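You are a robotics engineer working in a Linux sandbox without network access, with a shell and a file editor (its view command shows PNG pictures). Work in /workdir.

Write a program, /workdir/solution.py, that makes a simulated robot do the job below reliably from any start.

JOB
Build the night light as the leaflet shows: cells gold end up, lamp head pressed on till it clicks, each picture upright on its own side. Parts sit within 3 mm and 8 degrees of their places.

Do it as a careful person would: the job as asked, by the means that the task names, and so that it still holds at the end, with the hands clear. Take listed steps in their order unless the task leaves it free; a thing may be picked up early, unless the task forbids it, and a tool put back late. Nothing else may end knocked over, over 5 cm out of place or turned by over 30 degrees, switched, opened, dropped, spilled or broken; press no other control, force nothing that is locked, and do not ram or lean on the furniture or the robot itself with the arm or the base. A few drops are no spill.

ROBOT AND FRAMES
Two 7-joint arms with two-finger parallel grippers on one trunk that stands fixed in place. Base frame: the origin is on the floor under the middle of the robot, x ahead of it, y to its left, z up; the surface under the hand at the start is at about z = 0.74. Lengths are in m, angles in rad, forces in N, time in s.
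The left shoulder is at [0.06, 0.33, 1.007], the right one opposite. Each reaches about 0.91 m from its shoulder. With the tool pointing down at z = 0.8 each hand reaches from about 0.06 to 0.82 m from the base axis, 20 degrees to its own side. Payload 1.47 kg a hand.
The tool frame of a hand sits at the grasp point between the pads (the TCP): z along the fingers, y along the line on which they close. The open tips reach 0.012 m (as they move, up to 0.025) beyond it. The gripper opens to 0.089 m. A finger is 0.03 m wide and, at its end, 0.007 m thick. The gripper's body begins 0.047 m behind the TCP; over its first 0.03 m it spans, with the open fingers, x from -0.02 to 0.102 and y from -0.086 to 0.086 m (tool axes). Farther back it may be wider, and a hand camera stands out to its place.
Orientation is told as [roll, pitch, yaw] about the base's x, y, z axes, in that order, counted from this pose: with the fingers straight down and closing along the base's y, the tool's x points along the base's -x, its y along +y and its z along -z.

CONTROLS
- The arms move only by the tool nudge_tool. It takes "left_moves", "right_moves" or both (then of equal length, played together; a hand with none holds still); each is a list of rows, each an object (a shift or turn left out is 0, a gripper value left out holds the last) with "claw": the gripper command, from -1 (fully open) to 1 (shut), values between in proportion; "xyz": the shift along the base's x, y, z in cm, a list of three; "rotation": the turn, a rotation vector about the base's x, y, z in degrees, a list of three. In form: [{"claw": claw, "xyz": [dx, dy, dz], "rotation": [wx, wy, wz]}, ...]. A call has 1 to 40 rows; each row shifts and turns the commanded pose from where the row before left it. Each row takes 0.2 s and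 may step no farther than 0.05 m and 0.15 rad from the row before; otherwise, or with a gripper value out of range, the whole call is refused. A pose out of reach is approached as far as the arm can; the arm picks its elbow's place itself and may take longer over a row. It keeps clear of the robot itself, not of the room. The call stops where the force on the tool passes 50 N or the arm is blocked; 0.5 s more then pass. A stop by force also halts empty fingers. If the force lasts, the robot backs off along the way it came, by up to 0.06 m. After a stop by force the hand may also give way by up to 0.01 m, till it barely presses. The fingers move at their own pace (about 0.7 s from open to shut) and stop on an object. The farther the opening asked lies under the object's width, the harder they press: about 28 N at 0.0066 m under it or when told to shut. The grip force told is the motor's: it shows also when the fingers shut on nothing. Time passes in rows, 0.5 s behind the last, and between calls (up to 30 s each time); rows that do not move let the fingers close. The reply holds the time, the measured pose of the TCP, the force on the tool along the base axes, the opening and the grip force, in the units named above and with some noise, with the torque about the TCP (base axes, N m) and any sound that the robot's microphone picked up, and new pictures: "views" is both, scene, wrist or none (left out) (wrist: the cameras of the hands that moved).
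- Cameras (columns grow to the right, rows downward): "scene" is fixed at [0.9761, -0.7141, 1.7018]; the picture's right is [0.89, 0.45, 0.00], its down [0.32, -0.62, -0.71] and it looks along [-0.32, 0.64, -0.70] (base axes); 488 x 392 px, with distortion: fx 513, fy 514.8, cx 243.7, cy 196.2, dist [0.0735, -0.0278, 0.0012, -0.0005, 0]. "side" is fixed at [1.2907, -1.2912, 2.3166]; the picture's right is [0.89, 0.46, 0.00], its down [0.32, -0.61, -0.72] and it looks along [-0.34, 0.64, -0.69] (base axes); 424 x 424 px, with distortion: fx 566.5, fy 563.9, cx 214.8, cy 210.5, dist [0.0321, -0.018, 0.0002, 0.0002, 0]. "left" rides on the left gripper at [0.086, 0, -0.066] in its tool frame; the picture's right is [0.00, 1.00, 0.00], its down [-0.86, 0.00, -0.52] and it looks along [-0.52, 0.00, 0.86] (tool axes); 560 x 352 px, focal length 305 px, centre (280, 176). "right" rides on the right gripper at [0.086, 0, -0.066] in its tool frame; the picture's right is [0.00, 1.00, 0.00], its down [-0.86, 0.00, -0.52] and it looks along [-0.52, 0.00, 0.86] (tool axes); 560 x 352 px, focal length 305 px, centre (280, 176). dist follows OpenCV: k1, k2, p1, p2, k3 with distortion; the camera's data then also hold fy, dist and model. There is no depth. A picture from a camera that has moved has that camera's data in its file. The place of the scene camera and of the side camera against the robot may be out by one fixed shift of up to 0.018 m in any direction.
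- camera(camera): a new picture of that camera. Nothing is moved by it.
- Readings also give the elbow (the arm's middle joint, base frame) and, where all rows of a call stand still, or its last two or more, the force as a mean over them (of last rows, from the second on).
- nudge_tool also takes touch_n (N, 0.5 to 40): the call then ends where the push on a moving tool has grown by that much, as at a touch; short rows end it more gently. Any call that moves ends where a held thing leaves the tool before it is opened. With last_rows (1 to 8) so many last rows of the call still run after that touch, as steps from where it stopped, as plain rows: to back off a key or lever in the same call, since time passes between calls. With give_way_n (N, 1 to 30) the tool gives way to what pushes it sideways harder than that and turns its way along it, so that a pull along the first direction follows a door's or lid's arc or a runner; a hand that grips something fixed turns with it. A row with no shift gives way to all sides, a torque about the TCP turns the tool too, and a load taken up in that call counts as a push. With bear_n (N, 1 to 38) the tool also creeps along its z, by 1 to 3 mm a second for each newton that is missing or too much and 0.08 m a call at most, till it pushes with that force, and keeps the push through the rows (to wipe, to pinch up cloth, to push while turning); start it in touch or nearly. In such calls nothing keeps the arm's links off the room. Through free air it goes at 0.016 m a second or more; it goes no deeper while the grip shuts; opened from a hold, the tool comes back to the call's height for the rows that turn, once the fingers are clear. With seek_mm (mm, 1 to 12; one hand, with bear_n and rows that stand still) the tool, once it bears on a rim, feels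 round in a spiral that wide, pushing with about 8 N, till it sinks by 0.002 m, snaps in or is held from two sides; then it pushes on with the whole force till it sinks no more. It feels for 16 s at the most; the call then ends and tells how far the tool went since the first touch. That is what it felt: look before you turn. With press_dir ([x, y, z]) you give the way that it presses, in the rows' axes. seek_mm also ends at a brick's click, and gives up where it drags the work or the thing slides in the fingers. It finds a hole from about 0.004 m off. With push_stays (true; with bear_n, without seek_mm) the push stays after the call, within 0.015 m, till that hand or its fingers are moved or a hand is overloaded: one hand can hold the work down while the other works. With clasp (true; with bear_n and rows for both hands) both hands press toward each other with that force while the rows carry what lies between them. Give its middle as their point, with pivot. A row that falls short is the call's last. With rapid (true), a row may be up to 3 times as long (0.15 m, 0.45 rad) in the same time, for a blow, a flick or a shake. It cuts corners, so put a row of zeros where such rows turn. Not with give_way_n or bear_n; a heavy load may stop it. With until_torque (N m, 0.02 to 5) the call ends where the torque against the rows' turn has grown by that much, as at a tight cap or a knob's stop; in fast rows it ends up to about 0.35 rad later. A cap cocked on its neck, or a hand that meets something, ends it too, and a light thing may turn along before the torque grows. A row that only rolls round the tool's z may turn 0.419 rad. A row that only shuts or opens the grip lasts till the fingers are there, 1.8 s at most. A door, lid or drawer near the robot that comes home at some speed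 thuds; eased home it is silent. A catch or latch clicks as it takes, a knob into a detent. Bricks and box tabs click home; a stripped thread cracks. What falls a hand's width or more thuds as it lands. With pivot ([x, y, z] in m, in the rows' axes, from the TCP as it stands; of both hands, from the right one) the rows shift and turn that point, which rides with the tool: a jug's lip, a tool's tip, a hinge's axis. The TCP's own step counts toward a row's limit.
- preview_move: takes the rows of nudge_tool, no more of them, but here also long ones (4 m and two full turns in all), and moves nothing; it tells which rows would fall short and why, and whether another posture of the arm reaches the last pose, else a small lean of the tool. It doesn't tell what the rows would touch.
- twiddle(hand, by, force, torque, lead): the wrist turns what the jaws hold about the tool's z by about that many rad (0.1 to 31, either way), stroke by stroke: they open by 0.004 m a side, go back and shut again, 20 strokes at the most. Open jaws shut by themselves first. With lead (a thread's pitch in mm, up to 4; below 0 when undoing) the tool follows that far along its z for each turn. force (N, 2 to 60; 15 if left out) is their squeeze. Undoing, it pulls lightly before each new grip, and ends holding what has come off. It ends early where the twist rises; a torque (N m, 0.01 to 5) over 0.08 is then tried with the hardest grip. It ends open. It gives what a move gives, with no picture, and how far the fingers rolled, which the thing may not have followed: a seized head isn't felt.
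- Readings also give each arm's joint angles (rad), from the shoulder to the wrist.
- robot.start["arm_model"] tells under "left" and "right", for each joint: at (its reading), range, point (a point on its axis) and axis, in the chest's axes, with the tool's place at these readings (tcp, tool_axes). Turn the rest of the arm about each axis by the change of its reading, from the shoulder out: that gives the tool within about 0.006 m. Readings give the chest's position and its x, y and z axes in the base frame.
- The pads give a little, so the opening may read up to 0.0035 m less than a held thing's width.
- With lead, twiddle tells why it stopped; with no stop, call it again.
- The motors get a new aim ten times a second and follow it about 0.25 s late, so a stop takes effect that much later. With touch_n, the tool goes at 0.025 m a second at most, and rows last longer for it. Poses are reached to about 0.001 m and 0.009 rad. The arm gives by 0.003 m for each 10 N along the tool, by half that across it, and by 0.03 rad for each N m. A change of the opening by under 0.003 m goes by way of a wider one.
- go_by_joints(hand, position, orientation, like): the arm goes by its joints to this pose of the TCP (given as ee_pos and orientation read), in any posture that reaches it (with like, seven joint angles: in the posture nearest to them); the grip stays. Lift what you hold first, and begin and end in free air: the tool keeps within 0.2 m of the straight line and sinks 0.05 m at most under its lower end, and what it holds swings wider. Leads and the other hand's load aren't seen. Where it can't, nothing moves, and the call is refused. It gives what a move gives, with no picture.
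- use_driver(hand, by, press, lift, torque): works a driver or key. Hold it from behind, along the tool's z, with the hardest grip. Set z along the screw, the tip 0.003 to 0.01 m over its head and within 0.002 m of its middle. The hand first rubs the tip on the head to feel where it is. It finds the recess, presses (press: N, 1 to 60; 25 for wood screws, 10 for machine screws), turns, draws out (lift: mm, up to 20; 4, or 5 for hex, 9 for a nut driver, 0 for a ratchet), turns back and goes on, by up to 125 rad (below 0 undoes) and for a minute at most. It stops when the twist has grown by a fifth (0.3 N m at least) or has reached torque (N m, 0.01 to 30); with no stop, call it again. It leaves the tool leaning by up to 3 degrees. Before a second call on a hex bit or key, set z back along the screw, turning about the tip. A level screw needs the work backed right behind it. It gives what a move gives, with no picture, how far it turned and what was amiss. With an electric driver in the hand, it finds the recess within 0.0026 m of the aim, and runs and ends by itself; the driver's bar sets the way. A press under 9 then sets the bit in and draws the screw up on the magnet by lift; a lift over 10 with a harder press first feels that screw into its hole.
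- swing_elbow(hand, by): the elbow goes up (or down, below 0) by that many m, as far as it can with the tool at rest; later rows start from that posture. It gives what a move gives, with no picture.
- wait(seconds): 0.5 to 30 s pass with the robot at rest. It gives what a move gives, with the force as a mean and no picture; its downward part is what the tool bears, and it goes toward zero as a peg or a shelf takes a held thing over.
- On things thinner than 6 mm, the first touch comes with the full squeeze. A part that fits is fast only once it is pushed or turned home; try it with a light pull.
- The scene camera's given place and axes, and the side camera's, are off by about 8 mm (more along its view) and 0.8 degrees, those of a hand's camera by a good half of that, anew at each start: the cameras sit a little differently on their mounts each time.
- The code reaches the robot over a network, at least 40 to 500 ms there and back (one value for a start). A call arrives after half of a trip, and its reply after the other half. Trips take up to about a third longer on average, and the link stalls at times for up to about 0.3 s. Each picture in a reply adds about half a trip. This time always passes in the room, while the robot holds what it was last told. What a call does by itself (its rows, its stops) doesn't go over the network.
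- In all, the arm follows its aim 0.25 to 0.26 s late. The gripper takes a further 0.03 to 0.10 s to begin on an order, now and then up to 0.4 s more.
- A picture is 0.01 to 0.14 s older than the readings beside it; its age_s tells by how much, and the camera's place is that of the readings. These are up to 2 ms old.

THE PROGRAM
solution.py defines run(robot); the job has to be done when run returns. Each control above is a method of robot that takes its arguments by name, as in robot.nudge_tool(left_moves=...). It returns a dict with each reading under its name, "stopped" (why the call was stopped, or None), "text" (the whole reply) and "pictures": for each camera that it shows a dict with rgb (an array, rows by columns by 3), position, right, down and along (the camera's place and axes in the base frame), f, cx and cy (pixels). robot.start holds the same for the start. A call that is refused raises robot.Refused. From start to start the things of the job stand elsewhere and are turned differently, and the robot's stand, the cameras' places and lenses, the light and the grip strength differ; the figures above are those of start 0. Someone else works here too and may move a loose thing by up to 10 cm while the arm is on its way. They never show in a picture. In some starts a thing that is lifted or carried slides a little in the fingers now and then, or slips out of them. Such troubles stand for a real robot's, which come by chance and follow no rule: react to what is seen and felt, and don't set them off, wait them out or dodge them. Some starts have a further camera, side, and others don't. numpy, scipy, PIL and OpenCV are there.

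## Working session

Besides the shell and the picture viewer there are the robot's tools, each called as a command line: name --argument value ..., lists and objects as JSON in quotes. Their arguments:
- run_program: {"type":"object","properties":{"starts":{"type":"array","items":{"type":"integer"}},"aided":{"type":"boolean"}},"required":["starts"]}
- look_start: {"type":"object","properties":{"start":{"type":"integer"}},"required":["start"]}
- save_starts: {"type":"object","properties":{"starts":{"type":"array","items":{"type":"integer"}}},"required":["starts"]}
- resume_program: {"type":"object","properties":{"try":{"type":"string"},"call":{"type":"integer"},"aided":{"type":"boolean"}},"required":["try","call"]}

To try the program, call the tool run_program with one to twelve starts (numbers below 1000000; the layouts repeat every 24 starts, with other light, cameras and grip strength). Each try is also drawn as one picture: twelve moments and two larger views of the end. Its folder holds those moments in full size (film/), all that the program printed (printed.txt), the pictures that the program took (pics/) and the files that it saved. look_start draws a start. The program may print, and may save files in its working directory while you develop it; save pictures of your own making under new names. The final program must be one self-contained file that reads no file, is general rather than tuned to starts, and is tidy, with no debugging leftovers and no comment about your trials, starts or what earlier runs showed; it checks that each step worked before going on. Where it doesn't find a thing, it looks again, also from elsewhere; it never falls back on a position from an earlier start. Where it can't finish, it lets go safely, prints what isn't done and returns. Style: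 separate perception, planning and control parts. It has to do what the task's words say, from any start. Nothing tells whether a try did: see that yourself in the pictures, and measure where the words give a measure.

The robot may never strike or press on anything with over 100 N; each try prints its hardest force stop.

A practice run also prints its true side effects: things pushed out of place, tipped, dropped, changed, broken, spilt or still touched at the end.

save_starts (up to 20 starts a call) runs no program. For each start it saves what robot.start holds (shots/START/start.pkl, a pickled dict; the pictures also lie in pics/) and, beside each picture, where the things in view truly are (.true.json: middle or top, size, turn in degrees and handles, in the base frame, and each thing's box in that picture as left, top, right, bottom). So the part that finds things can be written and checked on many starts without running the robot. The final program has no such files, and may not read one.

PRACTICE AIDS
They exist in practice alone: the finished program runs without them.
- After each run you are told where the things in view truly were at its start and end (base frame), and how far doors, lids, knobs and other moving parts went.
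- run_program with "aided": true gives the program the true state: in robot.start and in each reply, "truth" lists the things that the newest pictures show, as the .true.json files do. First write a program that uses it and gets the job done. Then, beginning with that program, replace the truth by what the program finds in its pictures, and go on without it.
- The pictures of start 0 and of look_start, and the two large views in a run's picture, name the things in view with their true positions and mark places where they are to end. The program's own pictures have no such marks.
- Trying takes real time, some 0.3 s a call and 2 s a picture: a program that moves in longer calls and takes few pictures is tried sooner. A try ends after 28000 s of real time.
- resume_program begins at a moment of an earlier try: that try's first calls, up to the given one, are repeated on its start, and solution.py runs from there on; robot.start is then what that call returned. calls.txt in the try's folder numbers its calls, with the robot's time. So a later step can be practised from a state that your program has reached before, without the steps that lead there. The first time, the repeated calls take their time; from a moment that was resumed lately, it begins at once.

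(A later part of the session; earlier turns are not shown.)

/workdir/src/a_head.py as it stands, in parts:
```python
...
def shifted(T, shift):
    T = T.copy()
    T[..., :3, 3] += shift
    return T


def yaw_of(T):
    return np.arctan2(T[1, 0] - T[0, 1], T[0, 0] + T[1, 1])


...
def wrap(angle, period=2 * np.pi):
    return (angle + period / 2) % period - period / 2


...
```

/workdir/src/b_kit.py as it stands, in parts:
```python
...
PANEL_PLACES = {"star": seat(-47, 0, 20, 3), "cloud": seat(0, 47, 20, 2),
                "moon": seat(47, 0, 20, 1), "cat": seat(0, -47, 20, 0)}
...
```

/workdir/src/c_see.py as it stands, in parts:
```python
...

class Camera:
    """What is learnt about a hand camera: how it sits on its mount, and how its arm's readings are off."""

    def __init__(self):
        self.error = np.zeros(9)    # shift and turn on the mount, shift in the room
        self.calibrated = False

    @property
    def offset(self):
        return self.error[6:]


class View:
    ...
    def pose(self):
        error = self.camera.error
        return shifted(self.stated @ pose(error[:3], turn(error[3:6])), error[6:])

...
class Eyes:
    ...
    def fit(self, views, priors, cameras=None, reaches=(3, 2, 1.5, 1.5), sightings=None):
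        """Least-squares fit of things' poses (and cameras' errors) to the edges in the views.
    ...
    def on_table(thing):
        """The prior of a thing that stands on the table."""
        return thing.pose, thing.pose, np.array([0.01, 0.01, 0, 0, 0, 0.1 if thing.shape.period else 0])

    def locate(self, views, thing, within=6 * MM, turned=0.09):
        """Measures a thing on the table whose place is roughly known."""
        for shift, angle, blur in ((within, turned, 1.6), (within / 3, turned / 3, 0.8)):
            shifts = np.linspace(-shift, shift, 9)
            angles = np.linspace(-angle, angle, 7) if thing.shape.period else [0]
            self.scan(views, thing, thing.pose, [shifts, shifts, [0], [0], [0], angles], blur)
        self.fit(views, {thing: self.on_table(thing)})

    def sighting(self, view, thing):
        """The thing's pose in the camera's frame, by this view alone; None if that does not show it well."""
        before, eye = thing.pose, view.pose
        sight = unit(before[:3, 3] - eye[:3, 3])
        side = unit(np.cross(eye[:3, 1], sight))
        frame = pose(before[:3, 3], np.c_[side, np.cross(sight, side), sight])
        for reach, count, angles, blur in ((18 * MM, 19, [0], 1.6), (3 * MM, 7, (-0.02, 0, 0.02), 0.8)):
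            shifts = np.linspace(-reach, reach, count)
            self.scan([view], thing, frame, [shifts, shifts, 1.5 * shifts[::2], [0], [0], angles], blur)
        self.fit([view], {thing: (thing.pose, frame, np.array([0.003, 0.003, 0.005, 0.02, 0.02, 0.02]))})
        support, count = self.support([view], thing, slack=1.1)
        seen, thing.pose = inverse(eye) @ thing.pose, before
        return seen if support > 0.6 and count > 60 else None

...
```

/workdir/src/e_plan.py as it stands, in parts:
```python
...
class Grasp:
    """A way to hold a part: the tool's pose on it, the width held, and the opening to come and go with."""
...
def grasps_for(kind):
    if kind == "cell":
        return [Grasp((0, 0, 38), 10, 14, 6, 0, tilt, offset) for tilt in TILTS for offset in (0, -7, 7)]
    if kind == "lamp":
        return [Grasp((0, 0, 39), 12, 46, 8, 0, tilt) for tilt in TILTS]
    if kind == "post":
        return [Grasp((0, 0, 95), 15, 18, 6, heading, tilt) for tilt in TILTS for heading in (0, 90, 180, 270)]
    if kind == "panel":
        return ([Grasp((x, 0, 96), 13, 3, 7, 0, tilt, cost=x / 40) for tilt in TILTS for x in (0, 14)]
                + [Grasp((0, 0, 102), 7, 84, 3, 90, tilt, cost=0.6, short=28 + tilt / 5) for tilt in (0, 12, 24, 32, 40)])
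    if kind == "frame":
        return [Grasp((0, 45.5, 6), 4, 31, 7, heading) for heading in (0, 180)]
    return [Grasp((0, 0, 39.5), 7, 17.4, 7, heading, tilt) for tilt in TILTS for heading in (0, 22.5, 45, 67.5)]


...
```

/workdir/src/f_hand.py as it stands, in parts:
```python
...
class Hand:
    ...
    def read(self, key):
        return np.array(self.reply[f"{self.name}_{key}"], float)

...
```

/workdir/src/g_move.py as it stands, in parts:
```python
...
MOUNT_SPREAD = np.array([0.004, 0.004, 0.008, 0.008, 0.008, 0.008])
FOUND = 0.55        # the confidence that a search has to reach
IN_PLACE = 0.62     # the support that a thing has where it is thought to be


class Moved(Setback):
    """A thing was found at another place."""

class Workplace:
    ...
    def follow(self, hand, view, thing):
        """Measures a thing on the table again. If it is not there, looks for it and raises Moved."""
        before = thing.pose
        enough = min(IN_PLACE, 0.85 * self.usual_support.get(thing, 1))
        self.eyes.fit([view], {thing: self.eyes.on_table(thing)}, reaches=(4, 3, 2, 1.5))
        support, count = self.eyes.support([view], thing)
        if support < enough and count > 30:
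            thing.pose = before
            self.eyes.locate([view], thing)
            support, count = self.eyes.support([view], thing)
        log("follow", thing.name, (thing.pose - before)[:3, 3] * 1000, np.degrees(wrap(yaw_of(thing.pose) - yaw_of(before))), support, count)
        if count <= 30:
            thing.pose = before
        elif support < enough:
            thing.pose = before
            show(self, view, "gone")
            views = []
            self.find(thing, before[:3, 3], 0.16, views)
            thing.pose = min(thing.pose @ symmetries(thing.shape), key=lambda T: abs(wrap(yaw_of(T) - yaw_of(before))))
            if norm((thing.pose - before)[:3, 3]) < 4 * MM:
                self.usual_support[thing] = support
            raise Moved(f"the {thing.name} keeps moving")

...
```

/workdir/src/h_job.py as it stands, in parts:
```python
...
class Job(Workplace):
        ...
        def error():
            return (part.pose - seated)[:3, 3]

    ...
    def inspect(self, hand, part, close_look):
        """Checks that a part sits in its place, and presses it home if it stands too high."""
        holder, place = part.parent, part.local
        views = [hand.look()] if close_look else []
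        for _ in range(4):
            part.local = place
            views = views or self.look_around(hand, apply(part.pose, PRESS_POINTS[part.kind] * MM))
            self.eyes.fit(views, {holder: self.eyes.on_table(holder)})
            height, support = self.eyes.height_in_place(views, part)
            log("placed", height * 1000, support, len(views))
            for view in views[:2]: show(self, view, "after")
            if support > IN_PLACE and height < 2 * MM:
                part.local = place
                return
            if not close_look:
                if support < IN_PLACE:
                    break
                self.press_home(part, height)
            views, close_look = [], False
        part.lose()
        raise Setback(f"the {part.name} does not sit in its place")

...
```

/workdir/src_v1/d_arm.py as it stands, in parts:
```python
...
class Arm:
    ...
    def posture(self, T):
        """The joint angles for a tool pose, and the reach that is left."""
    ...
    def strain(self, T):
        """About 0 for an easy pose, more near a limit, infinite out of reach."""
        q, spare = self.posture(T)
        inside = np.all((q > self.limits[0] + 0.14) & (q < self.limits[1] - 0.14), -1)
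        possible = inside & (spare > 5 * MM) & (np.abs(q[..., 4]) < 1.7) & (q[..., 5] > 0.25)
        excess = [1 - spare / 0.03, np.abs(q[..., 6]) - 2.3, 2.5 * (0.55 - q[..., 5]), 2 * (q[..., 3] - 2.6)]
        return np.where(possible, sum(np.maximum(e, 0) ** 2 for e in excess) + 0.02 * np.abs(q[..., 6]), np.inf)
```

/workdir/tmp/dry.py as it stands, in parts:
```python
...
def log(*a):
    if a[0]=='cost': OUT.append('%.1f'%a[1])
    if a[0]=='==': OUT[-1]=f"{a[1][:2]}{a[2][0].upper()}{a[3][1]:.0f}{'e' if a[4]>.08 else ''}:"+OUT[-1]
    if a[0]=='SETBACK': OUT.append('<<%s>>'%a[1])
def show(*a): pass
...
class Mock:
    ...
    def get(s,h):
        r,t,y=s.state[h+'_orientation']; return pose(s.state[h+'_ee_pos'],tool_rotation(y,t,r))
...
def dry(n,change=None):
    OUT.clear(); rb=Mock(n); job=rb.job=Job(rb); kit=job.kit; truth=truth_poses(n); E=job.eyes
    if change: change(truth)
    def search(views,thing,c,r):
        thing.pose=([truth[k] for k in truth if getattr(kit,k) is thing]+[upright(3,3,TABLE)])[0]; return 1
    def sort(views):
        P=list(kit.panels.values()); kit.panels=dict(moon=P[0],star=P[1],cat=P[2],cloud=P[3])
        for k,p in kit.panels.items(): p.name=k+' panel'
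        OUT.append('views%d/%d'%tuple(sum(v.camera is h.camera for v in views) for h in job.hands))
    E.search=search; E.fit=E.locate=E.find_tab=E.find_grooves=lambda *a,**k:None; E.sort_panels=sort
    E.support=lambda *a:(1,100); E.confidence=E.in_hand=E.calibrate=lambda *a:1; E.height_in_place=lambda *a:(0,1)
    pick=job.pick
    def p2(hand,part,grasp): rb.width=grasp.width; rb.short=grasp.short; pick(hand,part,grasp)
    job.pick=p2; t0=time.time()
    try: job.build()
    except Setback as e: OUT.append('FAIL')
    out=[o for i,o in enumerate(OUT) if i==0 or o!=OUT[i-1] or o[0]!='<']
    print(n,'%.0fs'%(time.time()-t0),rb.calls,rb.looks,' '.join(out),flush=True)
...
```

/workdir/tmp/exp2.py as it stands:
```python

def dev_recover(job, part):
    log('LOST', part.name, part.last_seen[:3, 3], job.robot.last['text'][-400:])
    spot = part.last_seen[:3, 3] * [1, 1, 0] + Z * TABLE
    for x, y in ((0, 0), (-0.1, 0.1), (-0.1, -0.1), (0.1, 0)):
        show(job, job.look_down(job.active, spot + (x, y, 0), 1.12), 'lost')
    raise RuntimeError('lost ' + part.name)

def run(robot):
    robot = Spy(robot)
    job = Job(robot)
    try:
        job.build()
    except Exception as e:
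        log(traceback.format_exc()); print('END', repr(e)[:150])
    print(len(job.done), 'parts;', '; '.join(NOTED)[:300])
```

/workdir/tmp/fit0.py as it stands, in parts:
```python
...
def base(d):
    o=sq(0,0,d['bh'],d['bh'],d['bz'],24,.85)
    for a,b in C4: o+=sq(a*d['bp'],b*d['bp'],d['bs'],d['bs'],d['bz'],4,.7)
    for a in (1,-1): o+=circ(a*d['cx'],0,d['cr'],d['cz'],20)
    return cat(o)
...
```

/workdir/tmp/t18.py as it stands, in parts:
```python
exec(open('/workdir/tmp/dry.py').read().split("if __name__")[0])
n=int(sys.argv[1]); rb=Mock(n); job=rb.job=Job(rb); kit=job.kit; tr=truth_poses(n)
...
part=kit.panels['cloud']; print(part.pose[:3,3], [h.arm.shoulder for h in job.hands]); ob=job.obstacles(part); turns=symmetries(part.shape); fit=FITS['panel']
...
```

```bash
cd /workdir && cat >> tmp/t18.py <<'E'
h=job.hands[1]; print(h.arm.limits)
for t in (24,26,28,30,32,36,40):
    g=Grasp((0, 0, 102), 7, 84, 3, 90, t, short=28 + t / 5)
    pk=(part.pose@turns@g.local)[1]; pt=(shifted(kit.base.pose@PANEL_PLACES['cloud']@turns,Z*g.short)@g.local)[0]
    print(t,*[np.round(h.arm.posture(a)[0],2) for a in (pk,pt,shifted(pt,Z*(fit.hover-g.short)))],h.arm.posture(shifted(pk,Z*.04))[1],h.arm.posture(pk)[1])
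E
python3 tmp/t18.py 19 | tail -9
```

```text
[[-3.054 -2.025 -3.054 -0.052 -3.054 -1.658 -3.054]
 [ 3.054  2.059  3.054  3.159  3.054  3.107  3.054]]
24 [ 0.2   1.3   0.    0.44  0.19  1.02 -0.48] [ 0.42  0.4   0.    1.87 -0.06  0.46  0.12] [ 0.42  0.29  0.    1.74 -0.05  0.69  0.1 ] -0.00701002419958785 -0.0030694330634182254
26 [ 0.2   1.22  0.    0.61  0.23  0.91 -0.52] [ 0.42  0.39  0.    1.91 -0.08  0.4   0.13] [ 0.42  0.27  0.    1.79 -0.05  0.63  0.11] 4.971530991448869e-05 0.0035858341231091995
28 [ 0.2   1.15  0.    0.75  0.26  0.81 -0.56] [ 0.42  0.38  0.    1.94 -0.09  0.34  0.15] [ 0.42  0.25  0.    1.83 -0.06  0.57  0.12] 0.006742755696605096 0.009944317457080465
30 [ 0.2   1.11  0.    0.85  0.31  0.73 -0.6 ] [ 0.41  0.37  0.    1.97 -0.12  0.28  0.17] [ 0.42  0.24  0.    1.87 -0.07  0.52  0.12] 0.013194401809081047 0.0160013122625825
32 [ 0.2   1.07  0.    0.92  0.35  0.66 -0.64] [ 0.41  0.36  0.    2.   -0.14  0.22  0.19] [ 0.42  0.23  0.    1.9  -0.08  0.46  0.14] 0.019343199226147467 0.021713904037689802
36 [ 0.2   1.03  0.    1.03  0.47  0.54 -0.75] [ 0.35  0.37  0.    2.02 -0.    0.12  0.  ] [ 0.42  0.21  0.    1.97 -0.12  0.34  0.17] 0.03056463179278479 0.031913904826892714
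40 [ 0.21  1.    0.    1.11  0.62  0.45 -0.88] [ 0.29  0.46  0.    1.75  0.17  0.24 -0.22] [ 0.41  0.19  0.    2.03 -0.17  0.22  0.21] 0.040008467548977245 0.04007367856118493
```

```bash
cd /workdir && grep -v '^      #' runs/011_start20/log.txt | grep -v shown | sed -n '/== cloud/,/== frame/p' | cut -c1-170 | head -70; grep -h '^time' runs/012_start100/log.txt | tr '\n' ' '
```

```text
== cloud panel right [-0. 32. 90.] 0.084
remeasure panel holder [-0.0557  0.1247 -0.    ] -0.0469 (0.9792 162) 0.9565
gripped 0.084 [-54.18  -0.43  93.91] [-54.05   0.    93.02]
remeasure base [-0.248   0.1763 -0.    ] 0.01943 (0.779 200) 0.7688
in hand [ 0.7933  0.0811 -0.236 ] [-0.0321 -0.6013 -0.1517] (0.9928 138)
  hover err [ -0.31  -0.36 126.32] [-0.2422  0.0593 -0.045 ]
  down [ -0.24  -0.05 104.01]
  down [-0.64  0.05 34.11]
remeasure base [-0.4181  0.0511 -0.    ] 0.02084 (0.8795 423) 0.7756
placed (0.9688 64)
   truth cloud panel [0.687 0.002 0.814] -68 0 (0.76 0.869)
   truth night light base [ 0.642 -0.018  0.759] -69 0 (0.74 0.778)
time 575.6 347.8
cost 0.1774
== moon panel right [ 0. 12.  0.] 0.003
remeasure panel holder [ 0.0236 -0.1122  0.    ] 0.1441 (0.9247 279) 0.9337
gripped 0.0028 [-20.2   -0.08 105.84] [-19.96   0.   105.87]
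remeasure base [ 0.2637 -0.108  -0.    ] -0.01113 (0.8993 457) 0.8037
in hand [ 0.7524 -0.0338 -0.0871] [-0.0304  0.074   0.1259] (0.9367 79)
  hover err [ -0.13   0.34 127.25] [-0.1023  0.2496  0.2203]
  down [ -0.93  -0.1  102.45]
  down [-0.13 -0.26  5.75]
  down [ 1.0914  0.4737 -0.2336]
remeasure base [ 0.0289  0.1041 -0.    ] 0.06603 (0.7723 715) 0.7165
placed (0.9844 64)
   truth moon panel [ 0.662 -0.059  0.814] 22 0 (0.76 0.869)
   truth night light base [ 0.642 -0.018  0.759] -69 0 (0.74 0.778)
time 633.5 380.1
cost 1.199
== cat panel right [-0. 24. 90.] 0.084
remeasure panel holder [-0.1981  0.0565 -0.    ] -0.1482 (1 186) 0.9941
gripped 0.0841 [-41.6   -0.04 100.56] [-41.49   0.    99.7 ]
remeasure base [-0.2392 -0.1576 -0.    ] -0.08767 (0.9175 450) 0.6965
in hand [ 0.6555 -0.0174 -0.1187] [ 0.0496 -0.7603 -0.0853] (0.979 143)
  hover err [ -0.15  -0.67 127.06] [ 0.1146  0.3072 -0.0063]
  down [ -0.25  -0.17 104.16]
  down [-0.75  0.37 32.56]
remeasure base [-0.0336 -0.0253 -0.    ] -0.07069 (0.8561 627) 0.6302
placed (0.7231 65)
   truth cat panel [ 0.6   -0.033  0.814] -69 0 (0.76 0.869)
   truth night light base [ 0.642 -0.018  0.759] -69 0 (0.74 0.778)
time 692.1 411.6
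cost 0.01147
== top frame right [  0.   0. 180.] 0.031
remeasure top frame [-0.1242 -0.3123 -0.    ] -0.04845 (0.9782 187) 0.9293
gripped 0.0303 [ 0.23 45.58 26.05] [ 0.   45.5  25.97]
remeasure base [ 0.3765 -0.3033  0.    ] 0.2998 (0.7447 149) 0.7196
in hand [-0.3782 -0.6545  0.2327] [ 0.0841  0.0881 -0.2161] (0.897 91)
  hover err [-0.29 -0.04 17.95] [0.0464 0.1087 0.1791]
  down [0.01 0.26 2.25]
  down [-0.2116  0.2861 -0.0477]
  bear [ 1.61  1.77 -0.15] [-2.15 -1.4  15.56] None
  pull [ 0.7489  0.8948 -0.3804] [-1.33 -0.13  8.42] None
  down [ 0.9489  0.9948 -0.3804]
remeasure base [ 0.2606  0.6715 -0.    ] -0.04169 (0.8705 295) 0.8073
placed (0.9671 173)
   truth top frame [ 0.644 -0.015  0.875] -158 0 (0.87 0.881)
   truth night light base [ 0.642 -0.018  0.759] -69 0 (0.74 0.778)
time 764.2 444.5
cost 0.02836
== roof right [0. 0. 0.] 0.0174
remeasure roof [-0.2881  0.8291 -0.    ] 0.3397 (0.978 170) 0.9074
gripped 0.0178 [-0.69  0.33 58.7 ] [ 0.    0.   57.33]
remeasure base [ 0.1021  0.0976 -0.    ] 0.1855 (0.8019 181) 0.8467
in hand [ 0.1181 -0.4575  0.1987] [ 0.1382 -0.1219  0.0004] (0.8575 176)
  hover err [-0.5  -0.47 18.25] [ 0.0937 -0.0162 -0.4923]
  down [0.1  0.63 4.05]
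  down [0.9021 0.3761 0.7535]
  bear [ 3.7   1.71 -2.95] [-1.8  -1.49 13.9 ] None
  pull [ 0.81  0.75 -3.24] [0.89 0.19 2.73] None
time 220.9 132.7 time 275.9 165.9 time 321 197.3 time 391.8 238.6 time 475.1 279.6 time 568.5 325.8 time 625.4 357.1 time 705 405.4 time 776.2 444.2 time 828.9 480.1 time 893.5 514.5 time 936.2 544.6 time 997.2 579.7 
```

```bash
cd /workdir && sed -n '/== post/,/^time/p' runs/012_start100/log.txt | cut -c1-200 | head -48; grep -B12 -A22 MISS runs/012_start100/log.txt | cut -c1-200
```

```text
== post left [  0.   0. -90.] 0.018
      #88 l 2r [ 0.  0. 60.]   -> [519.6  54.  920.6] F [ 0.  -1.  -0.3] g 0.0621  t 202.3 
      #89 l 0r [0 0 0]  go_by_joints e[ 0.1  0.3 -0.4] q[ 0.28 -0.21 -0.02  2.4   0.    0.95  1.03] -> [435.6 226.9 920.3] F [-0.5 -0.6  0.5] g 0.0621  t 204.3 
      #90 l 1r [ -0.1  -0.3 -16.9]   -> [435.2 226.6 903.6] F [-0.1  0.6 -0.2] g 0.0621  t 205.2 
      #91 l 1r [0 0 0] (0.3258)  -> [435.  226.8 904.7] F [-0.  -0.1 -0.2] g 0.03  t 206.3 
      #92 l 1r [0. 0. 0.]  {'views': 'wrist'} -> [434.9 226.8 904.6] F [-0.2  0.   0.2] g 0.03  t 207.3 
follow post holder [-0.4148 -0.4689 -0.    ] -0.06044 0.876 541
   shown 16 pick
      #93 l 9r [  0.    0.  -41.2]  {'touch_n': 4} -> [435.7 226.3 862.4] F [ 0.6 -0.3 -0.4] g 0.03  t 210.2 
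      #94 l 1r [0 0 0] (1)  -> [435.6 226.1 862.4] F [-0.2  0.   0.3] g 0.0179  t 211.4 
gripped 0.0179 [ -0.51  -0.12 103.8 ] [  0.     0.   104.82]
      #95 l 5r [ 0.  0. 24.]   -> [435.5 226.  887. ] F [-0.5  0.2 -0.2] g 0.0179  t 213.1 
      #96 l 1r [0. 0. 0.]  {'views': 'wrist'} -> [435.4 226.  886.7] F [ 0.  -0.2 -0.1] g 0.0179  t 214 
in hand [ 0.1724 -0.1797 -0.6336] [-0.0034  0.0444 -0.0288] 0.8239
   shown 17 held
      #97 l 4r [  0.    0.  139.5]   -> [ 434.8  226.3 1025.7] F [-0.1  0.3  0. ] g 0.0179  t 216.2 
      #98 l 0r [0 0 0]  go_by_joints e[-0.3 -0.1 -1. ] q[ 0.39  0.14  0.04  1.7  -0.01  1.3  -0.63] -> [ 536.1  117.5 1025.2] F [-0.2  0.1 -0.1] g 0.0179  t 219 
      #99 l 1r [0. 0. 0.]  {'views': 'wrist'} -> [ 536.2  117.7 1026.2] F [-0.1 -0.1 -0.1] g 0.0179  t 219.9 
follow base [-0.1512 -0.1475  0.    ] -0.001441 0.9652 145
      #100 l 4r [   0.2    0.3 -140.2]  {'touch_n': 8} -> [535.1 117.5 885.8] F [-0.4  0.5 -0.1] g 0.0179  t 226.5 
      #101 l 1r [0. 0. 0.]  {'views': 'wrist'} -> [535.2 117.5 886.3] F [-0.1  0.2 -0.2] g 0.0179  t 227.4 
follow base [-0.0645  0.1585  0.    ] -0.03601 0.7398 156
in hand [-0.1217  0.2337  0.1657] [ 0.0502  0.0014 -0.0066] 0.8472
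   shown 18 held
      #102 l 1r [ 0.9  0.5 -0.6]   -> [536.5 117.6 886.1] F [ 0.1  0.7 -0.3] g 0.0179  t 228.7 
  aim [ 0.  0. 22.] [ 0.37 -0.41 22.35] [-0.0744  0.0365  0.0103]
      #103 l 19r [  0.    0.  -28.4]  {'touch_n': 9} -> [537.5 118.2 863.5] F [-0.7 -0.4  1.5] g 0.0179 stopped in row 19 (left hand): the force on the tool changed by as muc t 233.4 
  down [ 1.37  0.19 -0.25] 1.5
      #104 l 1r [0. 0. 0.]  {'views': 'wrist'} -> [537.6 118.1 863.5] F [-0.2  0.1  0.4] g 0.0179  t 234.3 
in hand [ 0.2232 -0.0489 -0.1207] [-0.0127 -0.0813 -0.006 ] 0.8065
   shown 19 held
  seen [ 0.9355 -0.1777 -0.2968]
      #105 l 1r [0 0 0] (0.3258)  -> [537.5 119.  863.5] F [-0.3  0.   0.2] g 0.0302  t 235.7 
      #106 l 6r [ 0.  0. 40.]   -> [537.  118.7 903.6] F [-0.4 -0.1  0.6] g 0.0302  t 237.6 
      #107 l 1r [0. 0. 0.]  {'views': 'wrist'} -> [537.  118.7 903.4] F [0.  0.3 0.5] g 0.0302  t 238.6 
placed 0.03865 0.855 1
   shown 20 after
time 391.8 238.6
== post left [0. 0. 0.] 0.018
      #108 l 1r [ 0.   0.  19.4]   -> [537.2 117.7 922. ] F [ 0.  -0.6 -0.3] g 0.0302  t 241.1 
      #109 l 0r [0 0 0]  go_by_joints e[-0.   0.4  0.4] q[ 0.26 -0.11 -0.1   2.3  -0.01  0.96  0.93] -> [475.1 265.  923.2] F [0.1 0.7 0.8] g 0.0302  t 243.8 
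      #110 l 1r [  0.   -0.4 -20.4]   -> [474.6 264.8 902.4] F [-0.3 -0.6  0.5] g 0.0302  t 244.7 
      #111 l 1r [0. 0. 0.]  {'views': 'wrist'} -> [474.5 264.8 902.5] F [-0.1 -0.3 -0.3] g 0.0302  t 245.6 
follow post holder [ 0.0552 -0.1742  0.    ] -0.04003 0.885 383
   shown 21 pick
      #112 l 8r [  0.    0.  -39.2]  {'touch_n': 4} -> [474.9 264.6 862.9] F [-0.2 -0.1  0.1] g 0.0302  t 248.3 
      #113 l 1r [0 0 0] (1)  -> [474.8 264.6 862.9] F [ 0.1 -0.1  0.1] g 0.0178  t 249.6 
gripped 0.0178 [ -0.25   0.35 104.41] [  0.     0.   104.82]
      #139 l 0r [0 0 0]  go_by_joints e[-0.5 -0.6  0.6] q[ 0.64  0.27  0.02  1.53 -0.01  1.34 -0.38] -> [ 501.   -10.4 1027.2] F [ 0.9 -0.1  1.5] g 0.0181  t 296.5 
      #140 l 1r [0. 0. 0.]  {'views': 'wrist'} -> [ 501.5  -10.1 1026.3] F [ 0.3  0.  -0.3] g 0.0181  t 297.4 
follow base [-0.3342  0.3835 -0.    ] -0.3513 0.8588 393
      #141 l 4r [   0.2    0.7 -139.8]  {'touch_n': 8} -> [501.9  -9.5 887.3] F [ 0.6 -0.4 -0.4] g 0.0181  t 304.1 
      #142 l 1r [0. 0. 0.]  {'views': 'wrist'} -> [501.8  -9.4 887.5] F [-0.1 -0.  -0.1] g 0.0181  t 305 
follow base [ 0.3212  0.0573 -0.    ] -0.04257 0.8857 295
in hand [ 0.1779 -0.1025 -0.0069] [-0.0305 -0.1072  0.0345] 0.7283
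   shown 28 held
      #143 l 1r [-0.9  0.5 -0.9]   -> [501.1  -8.5 886.4] F [0.3 0.  1. ] g 0.0181  t 306.7 
  aim [ 0.  0. 22.] [-0.53  0.44 21.78] [0.0469 0.3776 0.0002]
      #144 l 19r [  0.    0.  -27.8]  {'touch_n': 9} -> [500.8  -9.6 877.4] F [ 0.9 -0.8  0.8] g 0.0181 stopped in row 12 (left hand): the force on the tool changed by as muc t 309.8 
  down [-0.78 -0.75 12.78] 0.8
  MISS
      #145 l 2r [0.  0.  9.2]   -> [501.1  -8.5 886.2] F [-0.2 -0.7  0.4] g 0.0181  t 310.9 
      #146 l 1r [0. 0. 0.]  {'views': 'wrist'} -> [501.1  -8.6 886.1] F [-0.1  0.2  0. ] g 0.0181  t 311.8 
follow base [-0.3991 -0.1579 -0.    ] -0.06111 0.8679 290
in hand [ 0.06  2.45 -0.14] [ 1.44 -0.06 -0.04] 0.7281
   shown 29 held
      #147 l 1r [-0.  -0.3  0.9]   -> [501.1  -8.6 887. ] F [-0.5 -0.1 -0.6] g 0.0181  t 313.7 
      #148 l 1r [-0.3 -0.4 -0. ]   -> [501.1  -8.8 887.1] F [-0.2 -0.6 -0.7] g 0.0181  t 314.6 
  aim [ 0.25  0.25 22.  ] [ 0.66  0.66 22.13] [ 0.1853 -0.2095  0.0217]
      #149 l 19r [  0.    0.  -28.1]  {'touch_n': 9} -> [501.2  -9.5 864.4] F [-1.1  1.5  8.3] g 0.0181  t 319.1 
  down [ 0.8096 -0.1355 -0.574 ] 8.3
      #150 l 2r [0.  0.  6.6]   -> [501.   -9.5 864.9] F [ 0.7 -0.3 -0.3] g 0.0181  t 320.3 
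      #151 l 1r [0. 0. 0.]  {'views': 'wrist'} -> [500.8  -9.4 865.3] F [ 0.2 -0.7 -0.6] g 0.0181  t 321.2 
in hand [-0.033  0.044 -0.   ] [0.0009 0.0383 0.0072] 0.764
   shown 30 held
  seen [ 0.4664 -0.2372  0.49  ]
      #152 l 1r [0 0 0] (0.3258)  -> [500.8  -9.4 865.4] F [ 0.4 -0.3 -0.1] g 0.0299  t 322.9 
      #153 l 6r [ 0.  0. 40.]   -> [501.   -9.2 905.7] F [ 0.4 -0.1 -0.2] g 0.0299  t 324.9 
      #154 l 1r [0. 0. 0.]  {'views': 'wrist'} -> [501.   -9.2 905.5] F [-0.4 -0.3  0.2] g 0.0299  t 325.8 
placed -0.06051 0.8308 1
   shown 31 after
time 568.5 325.8
cost 0.03757
```

```bash
cd /workdir && python3 - <<'E'
s=open('src/e_plan.py').read()
s=s.replace("for tilt in (0, 12, 24, 32, 40)])","for tilt in (0, 12, 22, 27, 30, 34, 40)])")
open('src/e_plan.py','w').write(s)
s=open('src/d_arm.py').read()
s=s.replace("(q[..., 5] > 0.25)","(q[..., 5] > 0.18)")
open('src/d_arm.py','w').write(s)
s=open('src/h_job.py').read()
s=s.replace('''            self.eyes.fit(views, {holder: self.eyes.on_table(holder)})
''','''            self.eyes.refit(views, holder)
''')
open('src/h_job.py','w').write(s)
s=open('src/c_see.py').read()
s=s.replace('''    def sighting(self, view, thing):''','''    def refit(self, views, thing, enough=IN_PLACE):
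        """Measures a thing that should not have moved. Returns its support, or None if too little of it is in sight."""
        before = thing.pose
        self.fit(views, {thing: self.on_table(thing)}, reaches=(4, 3, 2, 1.5))
        support, count = self.support(views, thing)
        if support < enough and count > 30:
            thing.pose = before
            self.locate(views, thing)
            support, count = self.support(views, thing)
        log("follow", thing.name, (thing.pose - before)[:3, 3] * 1000, np.degrees(wrap(yaw_of(thing.pose) - yaw_of(before))), support, count)
        if support < enough or count <= 30:
            thing.pose = before
        return support if count > 30 else None

    def sighting(self, view, thing):''')
s=s.replace('''

class Camera:''','''
FOUND = 0.55        # the confidence that a search has to reach
IN_PLACE = 0.62     # the support that a thing has where it is thought to be


class Camera:''')
open('src/c_see.py','w').write(s)
s=open('src/g_move.py').read()
s=s.replace('''FOUND = 0.55        # the confidence that a search has to reach
IN_PLACE = 0.62     # the support that a thing has where it is thought to be
''','')
a=s.index('        before = thing.pose\n        enough'); b=s.index('            show(self, view, "gone")')
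s=s[:a]+'''        before = thing.pose
        enough = min(IN_PLACE, 0.85 * self.usual_support.get(thing, 1))
        support = self.eyes.refit([view], thing, enough)
        if support is not None and support < enough:
'''+s[b:]
open('src/g_move.py','w').write(s)
s=open('tmp/harness.py').read()
s+='''def save_job(job, tag):
    T = job.kit.things
    pickle.dump(dict(tag=tag, call=job.robot.n, cams=[h.camera.error.copy() for h in job.hands], bias=[h.bias.copy() for h in job.hands],
        things=[(t.name, t.local, T.index(t.parent) if t.parent in T else None, t.last_seen) for t in T], done=[T.index(t) for t in job.done]), JOBS); JOBS.flush()
JOBS = open('jobs.seq', 'wb')
_fit_one = Job.fit_one
def _fit(job, *a): save_job(job, 'step'); return _fit_one(job, *a)
Job.fit_one = _fit
'''
open('tmp/harness.py','w').write(s)
s=open('tmp/dry.py').read()
s=s.replace("E.confidence=E.in_hand=","E.refit=E.confidence=E.in_hand=")
open('tmp/dry.py','w').write(s)
E
sed -n '/def follow/,/keeps moving/p' src/g_move.py; (python3 tmp/dry.py 19 20 & python3 tmp/dry.py 15 21; wait); ./build.sh tmp/harness.py tmp/exp2.py
```

```text
    def follow(self, hand, view, thing):
        """Measures a thing on the table again. If it is not there, looks for it and raises Moved."""
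        before = thing.pose
        enough = min(IN_PLACE, 0.85 * self.usual_support.get(thing, 1))
        support = self.eyes.refit([view], thing, enough)
        if support is not None and support < enough:
            show(self, view, "gone")
            views = []
            self.find(thing, before[:3, 3], 0.16, views)
            thing.pose = min(thing.pose @ symmetries(thing.shape), key=lambda T: abs(wrap(yaw_of(T) - yaw_of(before))))
            if norm((thing.pose - before)[:3, 3]) < 4 * MM:
                self.usual_support[thing] = support
            raise Moved(f"the {thing.name} keeps moving")
15 23s 255 83 views8/5 ceL-12:0.3 ceL0:0.5 laR0:0.1 poR12:0.2 poR12:0.1 poR0:0.1 poR0:0.0 clR30e:1.8 stR24:0.8 caR22e:1.0 moR12:0.2 toR0:0.0 roR0:0.0
19 24s 250 82 views8/5 ceL-12:0.3 ceL0:0.5 laR0:0.1 poR12:0.1 poR0:0.1 poR12:0.1 poR0:0.0 clR30e:2.4 stR12e:1.0 caR22e:1.3 moR12:0.2 toR0:0.0 roR0:0.0
20 19s 251 82 views8/5 ceL-12:0.3 ceL0:0.5 laR0:0.1 poL24:0.7 poR0:0.1 poL0:0.1 poL0:0.0 clR27e:1.6 stR12e:0.9 caR22e:1.1 moR12:0.2 toR0:0.0 roR0:0.0
21 21s 253 82 views8/5 ceL-12:0.3 ceL0:0.5 laR0:0.1 poR12:0.1 poL0:0.1 poR0:0.2 poR0:0.0 clR27e:1.6 stR12e:0.8 caR22e:1.1 moR0:0.2 toR0:0.0 roR0:0.0
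1743 solution.py
```

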